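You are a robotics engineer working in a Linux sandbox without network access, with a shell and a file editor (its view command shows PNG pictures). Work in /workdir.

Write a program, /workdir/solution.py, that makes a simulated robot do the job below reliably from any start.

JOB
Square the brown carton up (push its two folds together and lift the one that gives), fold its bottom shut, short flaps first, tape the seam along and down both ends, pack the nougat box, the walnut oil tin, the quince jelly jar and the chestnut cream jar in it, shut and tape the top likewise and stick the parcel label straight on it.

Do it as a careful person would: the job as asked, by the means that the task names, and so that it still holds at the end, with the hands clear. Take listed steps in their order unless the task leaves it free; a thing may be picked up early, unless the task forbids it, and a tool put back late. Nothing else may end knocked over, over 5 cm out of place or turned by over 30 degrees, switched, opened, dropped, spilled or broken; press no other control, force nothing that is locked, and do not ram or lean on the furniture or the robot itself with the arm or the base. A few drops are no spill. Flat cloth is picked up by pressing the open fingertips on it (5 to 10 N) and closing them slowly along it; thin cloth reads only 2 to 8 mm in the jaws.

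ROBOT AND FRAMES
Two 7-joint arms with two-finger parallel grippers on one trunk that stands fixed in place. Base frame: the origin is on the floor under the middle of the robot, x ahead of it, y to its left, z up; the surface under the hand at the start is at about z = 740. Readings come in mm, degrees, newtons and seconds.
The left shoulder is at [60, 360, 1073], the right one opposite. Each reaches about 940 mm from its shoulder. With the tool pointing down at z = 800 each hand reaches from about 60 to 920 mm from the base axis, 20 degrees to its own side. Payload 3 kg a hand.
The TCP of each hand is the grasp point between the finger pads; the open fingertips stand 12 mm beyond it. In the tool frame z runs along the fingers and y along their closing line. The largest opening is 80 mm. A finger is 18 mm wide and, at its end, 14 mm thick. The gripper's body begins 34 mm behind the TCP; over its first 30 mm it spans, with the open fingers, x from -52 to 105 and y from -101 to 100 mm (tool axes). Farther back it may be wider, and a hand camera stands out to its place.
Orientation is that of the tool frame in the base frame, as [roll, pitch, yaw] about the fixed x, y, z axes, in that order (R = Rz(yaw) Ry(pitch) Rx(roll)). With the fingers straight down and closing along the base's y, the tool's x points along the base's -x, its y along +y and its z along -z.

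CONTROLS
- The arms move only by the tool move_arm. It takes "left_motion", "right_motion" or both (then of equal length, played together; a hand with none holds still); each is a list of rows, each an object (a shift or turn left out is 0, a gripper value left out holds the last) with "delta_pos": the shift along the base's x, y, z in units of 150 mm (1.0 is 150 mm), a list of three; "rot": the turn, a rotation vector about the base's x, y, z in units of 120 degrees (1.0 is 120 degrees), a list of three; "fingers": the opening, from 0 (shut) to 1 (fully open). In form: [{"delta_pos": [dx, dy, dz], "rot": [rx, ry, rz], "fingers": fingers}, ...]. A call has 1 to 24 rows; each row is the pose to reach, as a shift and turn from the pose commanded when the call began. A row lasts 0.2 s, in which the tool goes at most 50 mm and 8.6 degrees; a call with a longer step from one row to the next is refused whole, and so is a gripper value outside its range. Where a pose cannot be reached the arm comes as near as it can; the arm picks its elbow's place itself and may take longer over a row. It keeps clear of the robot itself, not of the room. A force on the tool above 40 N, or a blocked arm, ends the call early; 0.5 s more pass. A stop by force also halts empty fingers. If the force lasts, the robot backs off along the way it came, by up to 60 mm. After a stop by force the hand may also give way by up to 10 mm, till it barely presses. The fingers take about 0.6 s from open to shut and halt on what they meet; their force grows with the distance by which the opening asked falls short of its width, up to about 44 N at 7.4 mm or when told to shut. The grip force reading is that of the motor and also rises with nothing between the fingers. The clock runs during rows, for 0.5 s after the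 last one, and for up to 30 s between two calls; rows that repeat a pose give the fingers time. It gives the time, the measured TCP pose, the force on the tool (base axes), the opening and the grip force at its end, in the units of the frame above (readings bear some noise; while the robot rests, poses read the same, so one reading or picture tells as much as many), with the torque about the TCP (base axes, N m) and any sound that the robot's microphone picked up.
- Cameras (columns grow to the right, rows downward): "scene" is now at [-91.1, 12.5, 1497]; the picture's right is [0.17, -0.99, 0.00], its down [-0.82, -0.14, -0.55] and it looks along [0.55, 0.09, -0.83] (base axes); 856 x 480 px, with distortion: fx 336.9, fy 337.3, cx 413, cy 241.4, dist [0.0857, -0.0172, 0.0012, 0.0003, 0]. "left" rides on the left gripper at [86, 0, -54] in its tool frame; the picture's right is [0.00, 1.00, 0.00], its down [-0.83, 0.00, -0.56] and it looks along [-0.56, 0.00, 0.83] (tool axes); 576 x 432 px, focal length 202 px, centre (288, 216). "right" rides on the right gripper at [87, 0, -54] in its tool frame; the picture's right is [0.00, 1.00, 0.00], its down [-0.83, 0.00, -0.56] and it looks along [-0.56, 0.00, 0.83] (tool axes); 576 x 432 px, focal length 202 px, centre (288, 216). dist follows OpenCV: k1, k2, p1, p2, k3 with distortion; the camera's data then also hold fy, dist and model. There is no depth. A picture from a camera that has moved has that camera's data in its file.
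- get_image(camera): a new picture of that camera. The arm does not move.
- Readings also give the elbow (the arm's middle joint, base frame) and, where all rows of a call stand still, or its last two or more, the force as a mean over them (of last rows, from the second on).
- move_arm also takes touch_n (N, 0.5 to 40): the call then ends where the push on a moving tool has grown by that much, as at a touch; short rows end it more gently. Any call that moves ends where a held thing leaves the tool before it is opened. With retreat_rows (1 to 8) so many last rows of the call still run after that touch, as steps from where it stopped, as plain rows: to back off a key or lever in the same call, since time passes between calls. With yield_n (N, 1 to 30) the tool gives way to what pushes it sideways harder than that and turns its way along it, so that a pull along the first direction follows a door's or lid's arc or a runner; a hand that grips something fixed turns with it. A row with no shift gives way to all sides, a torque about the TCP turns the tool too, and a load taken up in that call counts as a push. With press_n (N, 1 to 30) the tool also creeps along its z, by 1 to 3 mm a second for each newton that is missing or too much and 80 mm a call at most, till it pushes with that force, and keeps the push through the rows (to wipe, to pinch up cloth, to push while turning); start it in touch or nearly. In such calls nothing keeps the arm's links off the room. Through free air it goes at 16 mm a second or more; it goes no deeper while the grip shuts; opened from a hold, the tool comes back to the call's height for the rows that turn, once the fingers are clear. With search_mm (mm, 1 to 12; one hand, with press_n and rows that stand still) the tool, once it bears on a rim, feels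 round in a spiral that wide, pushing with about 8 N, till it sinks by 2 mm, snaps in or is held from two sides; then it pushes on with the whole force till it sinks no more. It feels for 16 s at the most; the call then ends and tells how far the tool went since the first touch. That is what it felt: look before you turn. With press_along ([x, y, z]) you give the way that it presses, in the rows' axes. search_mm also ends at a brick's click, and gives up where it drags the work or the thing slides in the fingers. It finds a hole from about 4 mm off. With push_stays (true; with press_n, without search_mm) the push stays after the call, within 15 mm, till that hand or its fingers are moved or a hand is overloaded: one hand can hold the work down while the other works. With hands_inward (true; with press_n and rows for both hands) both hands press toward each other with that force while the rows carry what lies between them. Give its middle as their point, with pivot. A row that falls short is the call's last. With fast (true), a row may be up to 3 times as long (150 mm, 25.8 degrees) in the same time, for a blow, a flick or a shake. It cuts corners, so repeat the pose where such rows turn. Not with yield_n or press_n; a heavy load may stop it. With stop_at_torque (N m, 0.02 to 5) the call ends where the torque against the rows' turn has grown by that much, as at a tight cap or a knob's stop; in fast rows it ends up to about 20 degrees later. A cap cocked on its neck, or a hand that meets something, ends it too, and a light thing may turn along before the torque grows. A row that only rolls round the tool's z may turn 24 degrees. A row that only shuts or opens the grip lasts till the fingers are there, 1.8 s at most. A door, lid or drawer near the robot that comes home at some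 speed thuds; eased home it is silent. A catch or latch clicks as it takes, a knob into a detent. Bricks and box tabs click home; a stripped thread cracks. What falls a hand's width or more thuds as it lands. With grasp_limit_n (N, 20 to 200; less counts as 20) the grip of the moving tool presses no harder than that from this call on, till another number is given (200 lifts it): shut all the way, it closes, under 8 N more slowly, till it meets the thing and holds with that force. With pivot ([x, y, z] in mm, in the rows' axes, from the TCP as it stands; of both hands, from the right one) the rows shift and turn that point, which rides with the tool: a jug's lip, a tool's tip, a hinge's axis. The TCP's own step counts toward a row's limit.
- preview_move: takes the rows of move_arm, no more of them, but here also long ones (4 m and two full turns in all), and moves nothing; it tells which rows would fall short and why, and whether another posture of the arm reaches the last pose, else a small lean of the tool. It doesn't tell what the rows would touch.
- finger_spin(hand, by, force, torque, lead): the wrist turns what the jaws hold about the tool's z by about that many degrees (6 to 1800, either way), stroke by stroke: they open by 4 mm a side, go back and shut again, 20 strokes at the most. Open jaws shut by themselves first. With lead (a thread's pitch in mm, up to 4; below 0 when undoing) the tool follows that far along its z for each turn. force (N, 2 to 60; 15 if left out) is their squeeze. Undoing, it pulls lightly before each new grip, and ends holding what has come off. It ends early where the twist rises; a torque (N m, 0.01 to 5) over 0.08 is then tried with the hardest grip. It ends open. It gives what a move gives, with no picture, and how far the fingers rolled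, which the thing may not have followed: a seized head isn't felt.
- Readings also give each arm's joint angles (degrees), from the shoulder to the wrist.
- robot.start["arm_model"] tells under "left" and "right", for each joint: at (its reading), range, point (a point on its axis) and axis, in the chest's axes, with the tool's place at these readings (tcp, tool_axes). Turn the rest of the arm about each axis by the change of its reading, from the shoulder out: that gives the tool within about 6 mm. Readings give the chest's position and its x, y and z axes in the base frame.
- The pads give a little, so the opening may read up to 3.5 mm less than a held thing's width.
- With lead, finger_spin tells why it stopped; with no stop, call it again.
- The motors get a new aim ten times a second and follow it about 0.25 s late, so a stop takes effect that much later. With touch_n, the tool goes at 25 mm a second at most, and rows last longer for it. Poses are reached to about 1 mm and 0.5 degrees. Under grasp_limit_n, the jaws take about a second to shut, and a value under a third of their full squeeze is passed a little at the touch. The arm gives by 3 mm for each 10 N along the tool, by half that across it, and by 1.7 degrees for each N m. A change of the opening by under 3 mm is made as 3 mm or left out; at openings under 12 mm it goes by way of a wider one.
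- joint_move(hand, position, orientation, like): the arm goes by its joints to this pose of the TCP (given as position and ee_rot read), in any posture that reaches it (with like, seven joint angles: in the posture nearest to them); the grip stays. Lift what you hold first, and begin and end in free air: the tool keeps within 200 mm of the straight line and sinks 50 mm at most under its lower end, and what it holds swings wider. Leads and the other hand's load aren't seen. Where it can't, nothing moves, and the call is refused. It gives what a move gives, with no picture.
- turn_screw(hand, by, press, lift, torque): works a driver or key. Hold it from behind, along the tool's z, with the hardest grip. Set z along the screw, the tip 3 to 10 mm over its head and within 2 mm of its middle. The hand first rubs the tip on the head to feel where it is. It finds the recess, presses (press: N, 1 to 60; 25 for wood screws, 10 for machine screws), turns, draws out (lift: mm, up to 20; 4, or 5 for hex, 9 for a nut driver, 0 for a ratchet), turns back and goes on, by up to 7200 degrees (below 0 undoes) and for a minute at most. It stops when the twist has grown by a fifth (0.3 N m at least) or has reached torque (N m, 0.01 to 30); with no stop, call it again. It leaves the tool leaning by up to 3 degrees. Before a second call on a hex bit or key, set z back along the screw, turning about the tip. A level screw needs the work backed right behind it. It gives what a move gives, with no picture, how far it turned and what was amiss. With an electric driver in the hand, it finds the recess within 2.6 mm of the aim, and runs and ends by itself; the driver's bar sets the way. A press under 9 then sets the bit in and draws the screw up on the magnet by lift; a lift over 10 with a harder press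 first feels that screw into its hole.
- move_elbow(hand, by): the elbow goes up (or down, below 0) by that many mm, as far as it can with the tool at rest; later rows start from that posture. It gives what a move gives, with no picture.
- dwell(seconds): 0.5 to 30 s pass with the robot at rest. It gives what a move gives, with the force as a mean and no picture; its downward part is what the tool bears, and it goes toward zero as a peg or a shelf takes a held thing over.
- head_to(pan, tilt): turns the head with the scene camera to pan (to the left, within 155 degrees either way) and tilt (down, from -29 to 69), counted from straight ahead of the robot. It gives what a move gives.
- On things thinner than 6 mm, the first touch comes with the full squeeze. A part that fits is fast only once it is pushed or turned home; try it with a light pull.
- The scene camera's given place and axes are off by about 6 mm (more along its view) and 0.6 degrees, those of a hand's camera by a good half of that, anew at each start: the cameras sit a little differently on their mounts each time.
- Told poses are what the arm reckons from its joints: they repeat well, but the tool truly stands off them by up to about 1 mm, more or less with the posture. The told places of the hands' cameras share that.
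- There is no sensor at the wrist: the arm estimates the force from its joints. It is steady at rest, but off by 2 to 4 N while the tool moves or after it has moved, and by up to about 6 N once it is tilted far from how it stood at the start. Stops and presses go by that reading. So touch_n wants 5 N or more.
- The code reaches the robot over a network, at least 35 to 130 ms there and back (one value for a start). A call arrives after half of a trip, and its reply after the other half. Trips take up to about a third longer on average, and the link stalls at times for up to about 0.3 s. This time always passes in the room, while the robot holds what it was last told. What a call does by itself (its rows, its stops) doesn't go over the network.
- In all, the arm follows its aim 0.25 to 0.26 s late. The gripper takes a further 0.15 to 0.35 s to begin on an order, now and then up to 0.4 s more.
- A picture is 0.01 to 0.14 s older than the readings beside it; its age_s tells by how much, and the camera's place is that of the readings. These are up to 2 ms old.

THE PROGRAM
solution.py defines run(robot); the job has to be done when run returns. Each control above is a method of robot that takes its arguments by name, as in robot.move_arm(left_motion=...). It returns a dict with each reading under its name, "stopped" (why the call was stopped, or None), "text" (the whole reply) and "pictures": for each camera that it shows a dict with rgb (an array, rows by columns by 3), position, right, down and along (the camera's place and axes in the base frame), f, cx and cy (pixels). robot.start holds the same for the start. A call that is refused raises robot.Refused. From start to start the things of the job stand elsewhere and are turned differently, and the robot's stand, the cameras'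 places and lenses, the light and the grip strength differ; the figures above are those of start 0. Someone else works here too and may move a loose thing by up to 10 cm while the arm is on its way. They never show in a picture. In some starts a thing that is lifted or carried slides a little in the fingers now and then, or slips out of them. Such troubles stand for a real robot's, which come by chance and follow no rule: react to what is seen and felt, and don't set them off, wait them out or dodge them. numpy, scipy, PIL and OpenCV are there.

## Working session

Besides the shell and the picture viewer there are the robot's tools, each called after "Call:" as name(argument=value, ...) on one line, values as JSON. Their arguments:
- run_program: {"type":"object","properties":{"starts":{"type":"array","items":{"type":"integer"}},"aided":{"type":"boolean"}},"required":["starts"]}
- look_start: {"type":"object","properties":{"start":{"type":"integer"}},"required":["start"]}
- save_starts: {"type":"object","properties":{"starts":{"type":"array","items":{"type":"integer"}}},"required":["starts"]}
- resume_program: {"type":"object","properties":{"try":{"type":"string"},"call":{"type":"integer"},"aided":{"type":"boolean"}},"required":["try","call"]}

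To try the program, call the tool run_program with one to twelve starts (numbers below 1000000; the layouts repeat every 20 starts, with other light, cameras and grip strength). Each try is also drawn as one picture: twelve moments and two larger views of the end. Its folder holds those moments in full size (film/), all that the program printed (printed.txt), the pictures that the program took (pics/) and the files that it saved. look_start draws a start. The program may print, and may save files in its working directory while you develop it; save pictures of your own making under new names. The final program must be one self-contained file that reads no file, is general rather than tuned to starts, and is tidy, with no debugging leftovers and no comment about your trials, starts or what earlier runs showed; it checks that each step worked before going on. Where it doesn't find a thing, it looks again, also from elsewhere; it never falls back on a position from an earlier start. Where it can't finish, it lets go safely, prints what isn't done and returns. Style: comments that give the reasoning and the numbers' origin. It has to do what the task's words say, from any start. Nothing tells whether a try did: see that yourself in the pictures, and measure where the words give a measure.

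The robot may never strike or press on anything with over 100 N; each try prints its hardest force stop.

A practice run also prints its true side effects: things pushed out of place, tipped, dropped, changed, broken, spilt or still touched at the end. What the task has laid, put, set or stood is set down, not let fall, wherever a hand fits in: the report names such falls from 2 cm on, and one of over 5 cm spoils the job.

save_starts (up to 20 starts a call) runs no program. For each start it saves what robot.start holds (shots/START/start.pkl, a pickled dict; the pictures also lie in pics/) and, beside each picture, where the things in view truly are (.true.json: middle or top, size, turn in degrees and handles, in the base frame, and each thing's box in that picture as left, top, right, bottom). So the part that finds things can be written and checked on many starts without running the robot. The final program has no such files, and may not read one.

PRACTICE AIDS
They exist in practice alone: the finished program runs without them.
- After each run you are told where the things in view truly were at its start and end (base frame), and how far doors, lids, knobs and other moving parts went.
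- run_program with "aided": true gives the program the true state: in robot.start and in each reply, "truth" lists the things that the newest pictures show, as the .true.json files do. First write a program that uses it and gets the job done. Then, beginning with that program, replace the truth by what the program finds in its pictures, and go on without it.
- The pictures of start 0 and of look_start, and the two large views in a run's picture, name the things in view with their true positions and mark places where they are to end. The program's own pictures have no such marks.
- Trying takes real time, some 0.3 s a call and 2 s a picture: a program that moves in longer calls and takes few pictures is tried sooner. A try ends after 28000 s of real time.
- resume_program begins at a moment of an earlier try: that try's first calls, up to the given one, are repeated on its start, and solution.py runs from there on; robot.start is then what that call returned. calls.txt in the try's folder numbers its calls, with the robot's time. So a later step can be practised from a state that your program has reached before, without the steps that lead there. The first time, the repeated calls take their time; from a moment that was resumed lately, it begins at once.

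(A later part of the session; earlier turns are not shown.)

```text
truly, at the end (base frame, mm): brown carton middle [399.0, -185.0, 866.0], turned -61.0 degrees; nougat box middle [349.0, 55.0, 757.0], turned 97.0 degrees; brown carton inside top [466.0, -148.0, 911.0], turned -61.0 degrees; walnut oil tin middle [287.0, 76.0, 773.0], turned 100.0 degrees; quince jelly jar middle [496.0, 162.0, 771.0], turned -3.0 degrees; chestnut cream jar middle [259.0, 161.0, 771.0], turned 148.0 degrees; parcel label middle [493.0, 60.0, 815.0], turned -90.0 degrees; brown carton left bottom flap middle [430.0, -83.0, 915.0], turned to 87.1 degrees (shut 90.0, open 0.0); brown carton left wall middle [412.0, -50.0, 866.0], turned to 89.9 degrees (shut 90.0, open 0.0); brown carton right bottom flap middle [502.0, -212.0, 915.0], turned to 87.1 degrees (shut 90.0, open 0.0); brown carton front bottom flap middle [425.0, -171.0, 941.0], turned to 51.8 degrees (shut 90.0, open 0.0); brown carton back bottom flap middle [507.0, -125.0, 941.0], turned to 51.4 degrees (shut 90.0, open 0.0); brown carton right wall middle [520.0, -246.0, 866.0], turned to 89.9 degrees (shut 90.0, open 0.0); label feeder middle [531.0, 60.0, 777.0], turned -90.0 degrees; brown carton back wall middle [533.0, -111.0, 866.0], turned to 90.1 degrees (shut 90.0, open 0.0); brown carton left top flap middle [412.0, -50.0, 782.0], turned to -0.0 degrees (shut 90.0, open 0.0)
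truly, parts that move: brown carton back top flap turns from 90 (shut) to 0 (open) degrees: 0 at the start, 0 to 2.3 on the way, 1.4 at the end; brown carton front top flap turns from 90 (shut) to 0 (open) degrees: 0 at the start, -0.2 to 6.5 on the way, 1.3 at the end; brown carton left top flap turns from 90 (shut) to 0 (open) degrees: 0 at the start, 0 to 0 on the way, -0 at the end; brown carton back wall turns from 90 (shut) to 0 (open) degrees: 178 at the start, 48.1 to 178 on the way, 90.1 at the end; brown carton left wall turns from 90 (shut) to 0 (open) degrees: 2 at the start, 2 to 131.9 on the way, 89.9 at the end; brown carton back bottom flap turns from 90 (shut) to 0 (open) degrees: 0 at the start, -3.5 to 89.4 on the way, 51.4 at the end; brown carton front bottom flap turns from 90 (shut) to 0 (open) degrees: 0 at the start, -1.5 to 89.7 on the way, 51.8 at the end; brown carton left bottom flap turns from 90 (shut) to 0 (open) degrees: 0 at the start, 0 to 113.6 on the way, 87.1 at the end
s not at hand
While working with the tape gun: something is in the way of the right hand
While working with the tape gun: something is in the way of the right hand
While working with the tape gun: something is in the way of the right hand
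While working with the tape gun: something is in the way of the right hand
While working with the tape gun: something is in the way of the right hand
While working with the tape gun: something is in the way of the right hand
While trying to tape the seam: the tape gun is not at hand
While working with the tape gun: something is in the way of the right hand
While working with the tape gun: something is in the way of the right hand
While working with the tape gun: something is in the way of the right hand
While working with the tape gun: something is in the way of the right hand
While working with the tape gun: something is in the way of the right hand
While working with the tape gun: something is in the way of the right hand
While trying to tape the seam: the tape gun is not at hand
While working with the tape gun: something is in the way of the right hand
While working with the tape gun: something is in the way of the right hand
While working with the tape gun: something is in the way of the right hand
While working with the tape gun: something is in the way of the right hand
While working with the tape gun: something is in the way of the right hand
While working with the tape gun: something is in the way of the right hand
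While trying to tape the seam: the tape gun is not at hand
While working with the tape gun: something is in the way of the right hand
While working with the tape gun: something is in the way of the right hand
While working with the tape gun: something is in the way of the right hand
While working with the tape gun: something is in the way of the right hand
While working with the tape gun: something is in the way of the right hand
While working with the tape gun: something is in the way of the right hand
While trying to tape the seam: the tape gun is not at hand
While working with the tape gun: something is in the way of the right hand
While working with the tape gun: something is in the way of the right hand
While working with the tape gun: something is in the way of the right hand
While working with the tape gun: something is in the way of the right hand
While working with the tape gun: something is in the way of the right hand
While working with the tape gun: something is in the way of the right hand

start 22: the program ran to its end; ended at 2006 s after 1138 calls; force stops 1, the hardest at 40 N; side effects: none; picture: runs/095_start22/film.png
truly, at the start (base frame, mm): brown carton middle [383.0, -120.0, 742.0], turned -69.0 degrees; nougat box middle [454.0, 354.0, 757.0], turned 41.0 degrees; brown carton inside top [341.0, -136.0, 818.0], turned -69.0 degrees; walnut oil tin middle [437.0, 119.0, 773.0], turned 15.0 degrees; quince jelly jar middle [351.0, 124.0, 771.0], turned 138.0 degrees; chestnut cream jar middle [348.0, 247.0, 771.0], turned -177.0 degrees; parcel label middle [564.0, 139.0, 815.0], turned -75.0 degrees; brown carton back top flap middle [519.0, -228.0, 751.0], turned to 0.0 degrees (shut 90.0, open 0.0); brown carton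 back wall middle [436.0, -260.0, 751.0], turned to 178.0 degrees (shut 90.0, open 0.0); brown carton front top flap middle [465.0, -88.0, 742.0], turned to 0.0 degrees (shut 90.0, open 0.0); brown carton left top flap middle [449.0, -57.0, 748.0], turned to 0.0 degrees (shut 90.0, open 0.0); label feeder middle [601.0, 149.0, 777.0], turned -75.0 degrees; brown carton left wall middle [370.0, -87.0, 748.0], turned to 2.0 degrees (shut 90.0, open 0.0); brown carton back bottom flap middle [353.0, -292.0, 751.0], turned to 0.0 degrees (shut 90.0, open 0.0); brown carton front bottom flap middle [300.0, -152.0, 742.0], turned to 0.0 degrees (shut 90.0, open 0.0); brown carton left bottom flap middle [291.0, -118.0, 748.0], turned to 0.0 degrees (shut 90.0, open 0.0)
truly, at the end (base frame, mm): brown carton middle [540.0, -138.0, 792.0], turned -55.0 degrees; parcel label middle [401.0, 158.0, 1089.0], turned 180.0 degrees; brown carton left top flap middle [435.0, -123.0, 839.0], turned to 89.7 degrees (shut 90.0, open 0.0); brown carton right top flap middle [520.0, -243.0, 839.0], turned to 89.7 degrees (shut 90.0, open 0.0); brown carton left wall middle [413.0, -92.0, 792.0], turned to 89.8 degrees (shut 90.0, open 0.0); brown carton back top flap middle [446.0, -206.0, 843.0], turned to 89.9 degrees (shut 90.0, open 0.0); label feeder middle [601.0, 149.0, 777.0], turned -75.0 degrees; brown carton front top flap middle [509.0, -160.0, 843.0], turned to 89.8 degrees (shut 90.0, open 0.0); brown carton right wall middle [543.0, -274.0, 792.0], turned to 89.8 degrees (shut 90.0, open 0.0); brown carton back wall middle [415.0, -228.0, 792.0], turned to 90.2 degrees (shut 90.0, open 0.0)
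truly, parts that move: brown carton back top flap turns from 90 (shut) to 0 (open) degrees: 0 at the start, -95 to 89.9 on the way, 89.9 at the end; brown carton back wall turns from 90 (shut) to 0 (open) degrees: 178 at the start, 47.9 to 178 on the way, 90.2 at the end; brown carton front top flap turns from 90 (shut) to 0 (open) degrees: 0 at the start, -101.7 to 90 on the way, 89.8 at the end; brown carton left top flap turns from 90 (shut) to 0 (open) degrees: 0 at the start, -15.1 to 109.8 on the way, 89.7 at the end; brown carton left wall turns from 90 (shut) to 0 (open) degrees: 2 at the start, 2 to 132.1 on the way, 89.8 at the end; brown carton back bottom flap turns from 90 (shut) to 0 (open) degrees: 0 at the start, -1.4 to 90 on the way, 89.9 at the end; brown carton front bottom flap turns from 90 (shut) to 0 (open) degrees: 0 at the start, -1.5 to 90 on the way, 89.9 at the end; brown carton left bottom flap turns from 90 (shut) to 0 (open) degrees: 0 at the start, 0 to 109.6 on the way, 89.7 at the end
While trying to pack the nougat box: stopped in row 6 (left hand): the force on the tool passed its limit at 40 N (the readings are from after the stop); the commanded pose is now the measured one
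While trying to stick the label on: the label is not on its feeder
While trying to stick the label on: the label feeder is nowhere to be seen

start 32: the program ran to its end; ended at 1686 s after 815 calls; force stops 0; side effects: none; picture: runs/095_start32/film.png
truly, at the start (base frame, mm): brown carton middle [356.0, -67.0, 742.0], turned -91.0 degrees; nougat box middle [301.0, 184.0, 757.0], turned 35.0 degrees; brown carton inside top [312.0, -66.0, 818.0], turned -91.0 degrees; walnut oil tin middle [491.0, 358.0, 773.0], turned 97.0 degrees; quince jelly jar middle [284.0, 272.0, 771.0], turned -173.0 degrees; chestnut cream jar middle [343.0, 407.0, 771.0], turned -53.0 degrees; parcel label middle [393.0, 175.0, 815.0], turned -95.0 degrees; brown carton left top flap middle [442.0, -33.0, 748.0], turned to 0.0 degrees (shut 90.0, open 0.0); brown carton front top flap middle [445.0, -68.0, 742.0], turned to 0.0 degrees (shut 90.0, open 0.0); label feeder middle [431.0, 171.0, 777.0], turned -95.0 degrees; brown carton left wall middle [357.0, -32.0, 748.0], turned to 2.0 degrees (shut 90.0, open 0.0); leaflet middle [806.0, 18.0, 873.0], turned -94.0 degrees; brown carton back top flap middle [444.0, -218.0, 751.0], turned to 0.0 degrees (shut 90.0, open 0.0); brown carton left bottom flap middle [272.0, -31.0, 748.0], turned to 0.0 degrees (shut 90.0, open 0.0); brown carton front bottom flap middle [267.0, -66.0, 742.0], turned to 0.0 degrees (shut 90.0, open 0.0); brown carton back wall middle [355.0, -217.0, 751.0], turned to 178.0 degrees (shut 90.0, open 0.0)
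truly, at the end (base frame, mm): brown carton middle [425.0, -207.0, 866.0], turned -61.0 degrees; nougat box middle [301.0, 184.0, 757.0], turned 35.0 degrees; brown carton inside top [492.0, -170.0, 911.0], turned -61.0 degrees; walnut oil tin middle [491.0, 358.0, 773.0], turned 97.0 degrees; quince jelly jar middle [284.0, 272.0, 771.0], turned -173.0 degrees; chestnut cream jar middle [343.0, 407.0, 771.0], turned -53.0 degrees; parcel label middle [393.0, 175.0, 815.0], turned -95.0 degrees; brown carton left bottom flap middle [456.0, -105.0, 913.0], turned to 90.0 degrees (shut 90.0, open 0.0); brown carton left wall middle [438.0, -72.0, 866.0], turned to 90.4 degrees (shut 90.0, open 0.0); brown carton right bottom flap middle [527.0, -234.0, 913.0], turned to 90.0 degrees (shut 90.0, open 0.0); label feeder middle [431.0, 171.0, 777.0], turned -95.0 degrees; brown carton right wall middle [546.0, -268.0, 866.0], turned to 90.4 degrees (shut 90.0, open 0.0); brown carton front bottom flap middle [458.0, -189.0, 917.0], turned to 90.3 degrees (shut 90.0, open 0.0); brown carton back bottom flap middle [525.0, -150.0, 917.0], turned to 90.3 degrees (shut 90.0, open 0.0); brown carton back wall middle [559.0, -132.0, 866.0], turned to 89.6 degrees (shut 90.0, open 0.0); brown carton left top flap middle [438.0, -72.0, 782.0], turned to -0.0 degrees (shut 90.0, open 0.0)
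truly, parts that move: brown carton left top flap turns from 90 (shut) to 0 (open) degrees: 0 at the start, 0 to 0 on the way, -0 at the end; brown carton front top flap turns from 90 (shut) to 0 (open) degrees: 0 at the start, -1.2 to 6.4 on the way, 0.4 at the end; brown carton left wall turns from 90 (shut) to 0 (open) degrees: 2 at the start, 2 to 132.3 on the way, 90.4 at the end; brown carton back top flap turns from 90 (shut) to 0 (open) degrees: 0 at the start, 0 to 2.4 on the way, 2 at the end; brown carton left bottom flap turns from 90 (shut) to 0 (open) degrees: 0 at the start, 0 to 109.9 on the way, 90 at the end; brown carton front bottom flap turns from 90 (shut) to 0 (open) degrees: 0 at the start, -1.1 to 90.3 on the way, 90.3 at the end; brown carton back wall turns from 90 (shut) to 0 (open) degrees: 178 at the start, 47.7 to 178 on the way, 89.6 at the end; brown carton back bottom flap turns from 90 (shut) to 0 (open) degrees: 0 at the start, -3.9 to 90.3 on the way, 90.3 at the end
o tape the seam: the tape gun is not at hand
While working with the tape gun: something is in the way of the right hand
While working with the tape gun: neither arm finds a way
While working with the tape gun: neither arm finds a way
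While working with the tape gun: neither arm finds a way
While working with the tape gun: neither arm finds a way
While working with the tape gun: neither arm finds a way
While trying to tape the seam: the tape gun is not at hand
While working with the tape gun: something is in the way of the right hand
While working with the tape gun: neither arm finds a way
While working with the tape gun: neither arm finds a way
While working with the tape gun: neither arm finds a way
While working with the tape gun: neither arm finds a way
While working with the tape gun: neither arm finds a way
While trying to tape the seam: the tape gun is not at hand
While working with the tape gun: something is in the way of the right hand
While working with the tape gun: neither arm finds a way
While working with the tape gun: neither arm finds a way
While working with the tape gun: neither arm finds a way
While working with the tape gun: neither arm finds a way
While working with the tape gun: neither arm finds a way
While trying to tape the seam: the tape gun is not at hand
While working with the tape gun: something is in the way of the right hand
While working with the tape gun: neither arm finds a way
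While working with the tape gun: neither arm finds a way
While working with the tape gun: neither arm finds a way
While working with the tape gun: neither arm finds a way
While working with the tape gun: neither arm finds a way
While trying to tape the seam: the tape gun is not at hand
While working with the tape gun: something is in the way of the right hand
While working with the tape gun: neither arm finds a way
While working with the tape gun: neither arm finds a way
While working with the tape gun: neither arm finds a way
While working with the tape gun: neither arm finds a way
While working with the tape gun: neither arm finds a way
While trying to tape the seam: the tape gun is not at hand
While working with the tape gun: something is in the way of the right hand
While working with the tape gun: neither arm finds a way
While working with the tape gun: neither arm finds a way
While working with the tape gun: neither arm finds a way
While working with the tape gun: neither arm finds a way
While working with the tape gun: neither arm finds a way

start 35: the program ran to its end; ended at 2079 s after 1151 calls; force stops 3, the hardest at 40 N; side effects: none; picture: runs/095_start35/film.png
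truly, at the start (base frame, mm): brown carton middle [488.0, -181.0, 742.0], turned -96.0 degrees; nougat box middle [538.0, 51.0, 757.0], turned -99.0 degrees; brown carton inside top [444.0, -176.0, 818.0], turned -96.0 degrees; walnut oil tin middle [598.0, 160.0, 773.0], turned -86.0 degrees; quince jelly jar middle [450.0, 1.0, 771.0], turned -47.0 degrees; chestnut cream jar middle [445.0, 171.0, 771.0], turned 69.0 degrees; parcel label middle [646.0, 21.0, 815.0], turned -65.0 degrees; brown carton back wall middle [472.0, -330.0, 751.0], turned to 178.0 degrees (shut 90.0, open 0.0); brown carton back top flap middle [561.0, -339.0, 751.0], turned to 0.0 degrees (shut 90.0, open 0.0); brown carton back bottom flap middle [384.0, -320.0, 751.0], turned to 0.0 degrees (shut 90.0, open 0.0); brown carton front top flap middle [577.0, -190.0, 742.0], turned to 0.0 degrees (shut 90.0, open 0.0); brown carton left wall middle [492.0, -146.0, 748.0], turned to 2.0 degrees (shut 90.0, open 0.0); brown carton left top flap middle [577.0, -155.0, 748.0], turned to 0.0 degrees (shut 90.0, open 0.0); brown carton front bottom flap middle [400.0, -171.0, 742.0], turned to 0.0 degrees (shut 90.0, open 0.0); brown carton left bottom flap middle [408.0, -137.0, 748.0], turned to 0.0 degrees (shut 90.0, open 0.0); label feeder middle [680.0, 37.0, 777.0], turned -65.0 degrees
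truly, at the end (base frame, mm): brown carton middle [526.0, -141.0, 792.0], turned -54.0 degrees; parcel label middle [646.0, 21.0, 815.0], turned -65.0 degrees; brown carton left top flap middle [421.0, -126.0, 839.0], turned to 89.7 degrees (shut 90.0, open 0.0); brown carton right top flap middle [507.0, -246.0, 839.0], turned to 89.7 degrees (shut 90.0, open 0.0); brown carton left wall middle [399.0, -95.0, 792.0], turned to 89.8 degrees (shut 90.0, open 0.0); brown carton back top flap middle [433.0, -209.0, 843.0], turned to 90.0 degrees (shut 90.0, open 0.0); brown carton front top flap middle [495.0, -163.0, 843.0], turned to 89.9 degrees (shut 90.0, open 0.0); brown carton right wall middle [529.0, -277.0, 792.0], turned to 89.8 degrees (shut 90.0, open 0.0); brown carton back wall middle [402.0, -231.0, 792.0], turned to 90.2 degrees (shut 90.0, open 0.0); red tape gun middle [499.0, -700.0, 769.0], turned -167.0 degrees
truly, parts that move: brown carton back wall turns from 90 (shut) to 0 (open) degrees: 178 at the start, 48.1 to 178 on the way, 90.2 at the end; brown carton back top flap turns from 90 (shut) to 0 (open) degrees: 0 at the start, -93.1 to 90.1 on the way, 90 at the end; brown carton back bottom flap turns from 90 (shut) to 0 (open) degrees: 0 at the start, -0.5 to 90 on the way, 89.9 at the end; brown carton front top flap turns from 90 (shut) to 0 (open) degrees: 0 at the start, -100.2 to 90 on the way, 89.9 at the end; brown carton left wall turns from 90 (shut) to 0 (open) degrees: 2 at the start, 2 to 131.9 on the way, 89.8 at the end; brown carton left top flap turns from 90 (shut) to 0 (open) degrees: 0 at the start, -15.3 to 110 on the way, 89.7 at the end; brown carton front bottom flap turns from 90 (shut) to 0 (open) degrees: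 0 at the start, -1.5 to 89.9 on the way, 89.9 at the end; brown carton left bottom flap turns from 90 (shut) to 0 (open) degrees: 0 at the start, 0 to 109.7 on the way, 89.7 at the end
While trying to pack the nougat box: stopped in row 4 (left hand): the held thing left the tool; the commanded pose is now the measured one
While trying to stick the label on: stopped in row 7 (left hand): the force on the tool passed its limit at 40 N (the readings are from after the stop); the commanded pose is now the measured one
While trying to stick the label on: stopped in row 7 (left hand): the force on the tool passed its limit at 40 N (the readings are from after the stop); the commanded pose is now the measured one
While trying to stick the label on: stopped in row 7 (left hand): the force on the tool passed its limit at 40 N (the readings are from after the stop); the commanded pose is now the measured one

start 21: the program ran to its end; ended at 2255 s after 1215 calls; force stops 2, the hardest at 40 N; side effects: none; picture: runs/095_start21/film.png
truly, at the start (base frame, mm): brown carton middle [409.0, -202.0, 742.0], turned -98.0 degrees; nougat box middle [369.0, 122.0, 757.0], turned 90.0 degrees; brown carton inside top [365.0, -196.0, 818.0], turned -98.0 degrees; walnut oil tin middle [412.0, -15.0, 773.0], turned 83.0 degrees; quince jelly jar middle [268.0, 227.0, 771.0], turned 79.0 degrees; chestnut cream jar middle [279.0, 25.0, 771.0], turned -78.0 degrees; parcel label middle [446.0, 129.0, 815.0], turned -78.0 degrees; label feeder middle [484.0, 137.0, 777.0], turned -78.0 degrees; leaflet middle [663.0, -262.0, 873.0], turned -104.0 degrees; brown carton back top flap middle [477.0, -363.0, 751.0], turned to 0.0 degrees (shut 90.0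, open 0.0); brown carton back wall middle [389.0, -351.0, 751.0], turned to 178.0 degrees (shut 90.0, open 0.0); brown carton front top flap middle [497.0, -215.0, 742.0], turned to 0.0 degrees (shut 90.0, open 0.0); brown carton left top flap middle [498.0, -179.0, 748.0], turned to 0.0 degrees (shut 90.0, open 0.0); brown carton back bottom flap middle [301.0, -338.0, 751.0], turned to 0.0 degrees (shut 90.0, open 0.0); brown carton left wall middle [414.0, -168.0, 748.0], turned to 2.0 degrees (shut 90.0, open 0.0); brown carton front bottom flap middle [321.0, -190.0, 742.0], turned to 0.0 degrees (shut 90.0, open 0.0)
truly, at the end (base frame, mm): brown carton middle [411.0, -73.0, 792.0], turned -55.0 degrees; parcel label middle [380.0, -95.0, 845.0], turned -146.0 degrees; red tape gun middle [402.0, -618.0, 769.0], turned 13.0 degrees
truly, parts that move: brown carton back top flap turns from 90 (shut) to 0 (open) degrees: 0 at the start, -82.6 to 90.3 on the way, 90.1 at the end; brown carton back wall turns from 90 (shut) to 0 (open) degrees: 178 at the start, 47.5 to 178 on the way, 90.3 at the end; brown carton front top flap turns from 90 (shut) to 0 (open) degrees: 0 at the start, -87.8 to 90.3 on the way, 90.1 at the end; brown carton left top flap turns from 90 (shut) to 0 (open) degrees: 0 at the start, -17.8 to 109.7 on the way, 89.8 at the end; brown carton back bottom flap turns from 90 (shut) to 0 (open) degrees: 0 at the start, -2.1 to 90.3 on the way, 90 at the end; brown carton left wall turns from 90 (shut) to 0 (open) degrees: 2 at the start, 2 to 132.5 on the way, 89.7 at the end; brown carton front bottom flap turns from 90 (shut) to 0 (open) degrees: 0 at the start, -2.2 to 90.2 on the way, 90 at the end; brown carton left bottom flap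 turns from 90 (shut) to 0 (open) degrees: 0 at the start, -0.1 to 113.8 on the way, 89.7 at the end
While trying to stick the label on: stopped in row 7 (left hand): the force on the tool passed its limit at 40 N (the readings are from after the stop); the commanded pose is now the measured one
While trying to stick the label on: stopped in row 7 (left hand): the force on the tool passed its limit at 40 N (the readings are from after the stop); the commanded pose is now the measured one
While trying to stick the label on: left hand out of reach, approached as far as the arm can: row 9 (row 9: the arm would meet the other arm; short by 18.0 mm and 7.0 degrees)

start 24: the program ran to its end; ended at 2077 s after 1164 calls; force stops 0; side effects: pc gun on the floor; picture: runs/095_start24/film.png
truly, at the start (base frame, mm): brown carton middle [385.0, -75.0, 742.0], turned -90.0 degrees; nougat box middle [411.0, 174.0, 757.0], turned -61.0 degrees; brown carton inside top [340.0, -75.0, 818.0], turned -90.0 degrees; walnut oil tin middle [371.0, 79.0, 773.0], turned -101.0 degrees; quince jelly jar middle [264.0, 184.0, 771.0], turned 156.0 degrees; chestnut cream jar middle [355.0, 313.0, 771.0], turned -39.0 degrees; parcel label middle [493.0, 160.0, 815.0], turned -90.0 degrees; label feeder middle [531.0, 160.0, 777.0], turned -90.0 degrees; leaflet middle [734.0, -150.0, 873.0], turned -90.0 degrees; brown carton back top flap middle [474.0, -225.0, 751.0], turned to 0.0 degrees (shut 90.0, open 0.0); brown carton front top flap middle [474.0, -75.0, 742.0], turned to 0.0 degrees (shut 90.0, open 0.0); brown carton left top flap middle [470.0, -40.0, 748.0], turned to 0.0 degrees (shut 90.0, open 0.0); brown carton back wall middle [385.0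, -225.0, 751.0], turned to 178.0 degrees (shut 90.0, open 0.0); brown carton left wall middle [385.0, -40.0, 748.0], turned to 2.0 degrees (shut 90.0, open 0.0); brown carton left bottom flap middle [300.0, -40.0, 748.0], turned to 0.0 degrees (shut 90.0, open 0.0); brown carton back bottom flap middle [296.0, -225.0, 751.0], turned to 0.0 degrees (shut 90.0, open 0.0)
truly, at the end (base frame, mm): brown carton middle [519.0, -139.0, 792.0], turned -55.0 degrees; parcel label middle [424.0, -200.0, 845.0], turned -145.0 degrees
truly, parts that move: brown carton back top flap turns from 90 (shut) to 0 (open) degrees: 0 at the start, -81.2 to 90 on the way, 90 at the end; brown carton front top flap turns from 90 (shut) to 0 (open) degrees: 0 at the start, -88.7 to 90 on the way, 89.9 at the end; brown carton left top flap turns from 90 (shut) to 0 (open) degrees: 0 at the start, -16.2 to 110 on the way, 89.7 at the end; brown carton back wall turns from 90 (shut) to 0 (open) degrees: 178 at the start, 47.8 to 178 on the way, 90.3 at the end; brown carton left wall turns from 90 (shut) to 0 (open) degrees: 2 at the start, 2 to 132.2 on the way, 89.7 at the end; brown carton left bottom flap turns from 90 (shut) to 0 (open) degrees: 0 at the start, -0.1 to 109.7 on the way, 89.7 at the end; brown carton back bottom flap turns from 90 (shut) to 0 (open) degrees: 0 at the start, -1.5 to 90 on the way, 89.9 at the end; brown carton right wall turns from 90 (shut) to 0 (open) degrees: 2 at the start, 2 to 132.2 on the way, 89.7 at the end
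While working with the tape gun: stopped in row 16 (right hand): the held thing left the tool; the commanded pose is now the measured one
Not done: put the tape gun back (the tape gun is nowhere to be seen).

start 26: the program ran to its end; ended at 2034 s after 1100 calls; force stops 0; side effects: none; picture: runs/095_start26/film.png
truly, at the start (base frame, mm): brown carton middle [485.0, -125.0, 742.0], turned -90.0 degrees; nougat box middle [549.0, 222.0, 757.0], turned -14.0 degrees; brown carton inside top [440.0, -125.0, 818.0], turned -90.0 degrees; walnut oil tin middle [487.0, 105.0, 773.0], turned -118.0 degrees; quince jelly jar middle [373.0, 29.0, 771.0], turned -16.0 degrees; chestnut cream jar middle [436.0, 193.0, 771.0], turned 61.0 degrees; parcel label middle [593.0, 110.0, 815.0], turned -90.0 degrees; leaflet middle [834.0, -200.0, 873.0], turned -90.0 degrees; label feeder middle [631.0, 110.0, 777.0], turned -90.0 degrees; brown carton back top flap middle [574.0, -275.0, 751.0], turned to 0.0 degrees (shut 90.0, open 0.0); brown carton front top flap middle [574.0, -125.0, 742.0], turned to 0.0 degrees (shut 90.0, open 0.0); brown carton left top flap middle [570.0, -90.0, 748.0], turned to 0.0 degrees (shut 90.0, open 0.0); brown carton back wall middle [485.0, -275.0, 751.0], turned to 178.0 degrees (shut 90.0, open 0.0); brown carton left wall middle [485.0, -90.0, 748.0], turned to 2.0 degrees (shut 90.0, open 0.0); brown carton back bottom flap middle [396.0, -275.0, 751.0], turned to 0.0 degrees (shut 90.0, open 0.0); brown carton front bottom flap middle [396.0, -125.0, 742.0], turned to 0.0 degrees (shut 90.0, open 0.0)
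truly, at the end (base frame, mm): brown carton middle [534.0, -140.0, 792.0], turned -55.0 degrees; parcel label middle [441.0, -203.0, 845.0], turned -145.0 degrees; red tape gun middle [515.0, -526.0, 769.0], turned 10.0 degrees
truly, parts that move: brown carton back top flap turns from 90 (shut) to 0 (open) degrees: 0 at the start, -95.2 to 90 on the way, 90 at the end; brown carton front top flap turns from 90 (shut) to 0 (open) degrees: 0 at the start, -98.6 to 90.1 on the way, 89.9 at the end; brown carton left top flap turns from 90 (shut) to 0 (open) degrees: 0 at the start, -14.9 to 110 on the way, 89.7 at the end; brown carton back wall turns from 90 (shut) to 0 (open) degrees: 178 at the start, 48.1 to 178 on the way, 90.3 at the end; brown carton left wall turns from 90 (shut) to 0 (open) degrees: 2 at the start, 2 to 131.9 on the way, 89.7 at the end; brown carton back bottom flap turns from 90 (shut) to 0 (open) degrees: 0 at the start, -3.6 to 90.1 on the way, 89.9 at the end; brown carton front bottom flap turns from 90 (shut) to 0 (open) degrees: 0 at the start, -1.5 to 90 on the way, 90 at the end; brown carton left bottom flap turns from 90 (shut) to 0 (open) degrees: 0 at the start, 0 to 109.4 on the way, 89.7 at the end

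start 30: the program ran to its end; ended at 2073 s after 1152 calls; force stops 0; side effects: none; picture: runs/095_start30/film.png
truly, at the start (base frame, mm): brown carton middle [440.0, -174.0, 742.0], turned -81.0 degrees; nougat box middle [280.0, 222.0, 757.0], turned -166.0 degrees; brown carton inside top [396.0, -181.0, 818.0], turned -81.0 degrees; walnut oil tin middle [450.0, -11.0, 773.0], turned -171.0 degrees; quince jelly jar middle [378.0, 68.0, 771.0], turned 121.0 degrees; chestnut cream jar middle [289.0, 86.0, 771.0], turned 14.0 degrees; parcel label middle [536.0, 139.0, 815.0], turned -101.0 degrees; brown carton front top flap middle [528.0, -160.0, 742.0], turned to 0.0 degrees (shut 90.0, open 0.0); brown carton back top flap middle [551.0, -308.0, 751.0], turned to 0.0 degrees (shut 90.0, open 0.0); brown carton left top flap middle [519.0, -126.0, 748.0], turned to 0.0 degrees (shut 90.0, open 0.0); brown carton back wall middle [464.0, -322.0, 751.0], turned to 178.0 degrees (shut 90.0, open 0.0); brown carton left wall middle [435.0, -139.0, 748.0], turned to 2.0 degrees (shut 90.0, open 0.0); label feeder middle [573.0, 132.0, 777.0], turned -101.0 degrees; brown carton front bottom flap middle [353.0, -188.0, 742.0], turned to 0.0 degrees (shut 90.0, open 0.0); brown carton back bottom flap middle [376.0, -336.0, 751.0], turned to 0.0 degrees (shut 90.0, open 0.0); brown carton left bottom flap middle [351.0, -153.0, 748.0], turned to 0.0 degrees (shut 90.0, open 0.0)
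truly, at the end (base frame, mm): brown carton middle [542.0, -139.0, 792.0], turned -54.0 degrees; parcel label middle [407.0, 157.0, 1089.0], turned 180.0 degrees; brown carton left top flap middle [437.0, -124.0, 839.0], turned to 89.7 degrees (shut 90.0, open 0.0); label feeder middle [573.0, 132.0, 777.0], turned -101.0 degrees; brown carton right top flap middle [523.0, -244.0, 839.0], turned to 89.7 degrees (shut 90.0, open 0.0); brown carton left wall middle [415.0, -93.0, 792.0], turned to 89.7 degrees (shut 90.0, open 0.0); brown carton back top flap middle [449.0, -206.0, 843.0], turned to 90.0 degrees (shut 90.0, open 0.0); brown carton front top flap middle [511.0, -161.0, 843.0], turned to 89.8 degrees (shut 90.0, open 0.0); brown carton right wall middle [545.0, -275.0, 792.0], turned to 89.7 degrees (shut 90.0, open 0.0); brown carton back wall middle [418.0, -229.0, 792.0], turned to 90.3 degrees (shut 90.0, open 0.0)
truly, parts that move: brown carton front top flap turns from 90 (shut) to 0 (open) degrees: 0 at the start, -91.7 to 90 on the way, 89.8 at the end; brown carton back top flap turns from 90 (shut) to 0 (open) degrees: 0 at the start, -81.5 to 90.1 on the way, 90 at the end; brown carton left top flap turns from 90 (shut) to 0 (open) degrees: 0 at the start, -14.8 to 109.4 on the way, 89.7 at the end; brown carton back wall turns from 90 (shut) to 0 (open) degrees: 178 at the start, 48.2 to 178 on the way, 90.3 at the end; brown carton left wall turns from 90 (shut) to 0 (open) degrees: 2 at the start, 2 to 131.8 on the way, 89.7 at the end; brown carton front bottom flap turns from 90 (shut) to 0 (open) degrees: 0 at the start, -1.5 to 90 on the way, 90 at the end; brown carton back bottom flap turns from 90 (shut) to 0 (open) degrees: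 0 at the start, -2.2 to 90.3 on the way, 90 at the end; brown carton left bottom flap turns from 90 (shut) to 0 (open) degrees: 0 at the start, 0 to 109.6 on the way, 89.7 at the end
While trying to stick the label on: the label feeder is nowhere to be seen
While trying to stick the label on: the label feeder is nowhere to be seen

start 31: the program ran to its end; ended at 2058 s after 1130 calls; force stops 0; side effects: none; picture: runs/095_start31/film.png
truly, at the start (base frame, mm): brown carton middle [425.0, -163.0, 742.0], turned -66.0 degrees; nougat box middle [551.0, 262.0, 757.0], turned 19.0 degrees; brown carton inside top [384.0, -181.0, 818.0], turned -66.0 degrees; walnut oil tin middle [328.0, 67.0, 773.0], turned 89.0 degrees; quince jelly jar middle [387.0, 186.0, 771.0], turned -7.0 degrees; chestnut cream jar middle [310.0, 165.0, 771.0], turned -106.0 degrees; parcel label middle [538.0, 72.0, 815.0], turned -84.0 degrees; leaflet middle [791.0, -169.0, 873.0], turned -87.0 degrees; brown carton back top flap middle [567.0, -263.0, 751.0], turned to 0.0 degrees (shut 90.0, open 0.0); label feeder middle [576.0, 76.0, 777.0], turned -84.0 degrees; brown carton back wall middle [486.0, -299.0, 751.0], turned to 178.0 degrees (shut 90.0, open 0.0); brown carton front top flap middle [505.0, -126.0, 742.0], turned to 0.0 degrees (shut 90.0, open 0.0); brown carton left top flap middle [487.0, -96.0, 748.0], turned to 0.0 degrees (shut 90.0, open 0.0); brown carton left wall middle [410.0, -131.0, 748.0], turned to 2.0 degrees (shut 90.0, open 0.0); brown carton back bottom flap middle [405.0, -336.0, 751.0], turned to 0.0 degrees (shut 90.0, open 0.0); red tape gun middle [565.0, -525.0, 769.0], turned 8.0 degrees
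truly, at the end (base frame, mm): brown carton middle [571.0, -152.0, 792.0], turned -63.0 degrees; parcel label middle [449.0, -197.0, 845.0], turned -142.0 degrees; red tape gun middle [566.0, -524.0, 769.0], turned 8.0 degrees
truly, parts that move: brown carton back top flap turns from 90 (shut) to 0 (open) degrees: 0 at the start, -96.5 to 89.8 on the way, 89.7 at the end; brown carton back wall turns from 90 (shut) to 0 (open) degrees: 178 at the start, 47.6 to 178 on the way, 90.3 at the end; brown carton front top flap turns from 90 (shut) to 0 (open) degrees: 0 at the start, -99.8 to 90.1 on the way, 89.9 at the end; brown carton left top flap turns from 90 (shut) to 0 (open) degrees: 0 at the start, -19.1 to 110.2 on the way, 89.7 at the end; brown carton left wall turns from 90 (shut) to 0 (open) degrees: 2 at the start, 2 to 132.4 on the way, 89.7 at the end; brown carton back bottom flap turns from 90 (shut) to 0 (open) degrees: 0 at the start, -3.1 to 90 on the way, 89.9 at the end; brown carton front bottom flap turns from 90 (shut) to 0 (open) degrees: 0 at the start, -1.3 to 90.2 on the way, 90 at the end; brown carton left bottom flap turns from 90 (shut) to 0 (open) degrees: 0 at the start, 0 to 109.5 on the way, 89.7 at the end
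```

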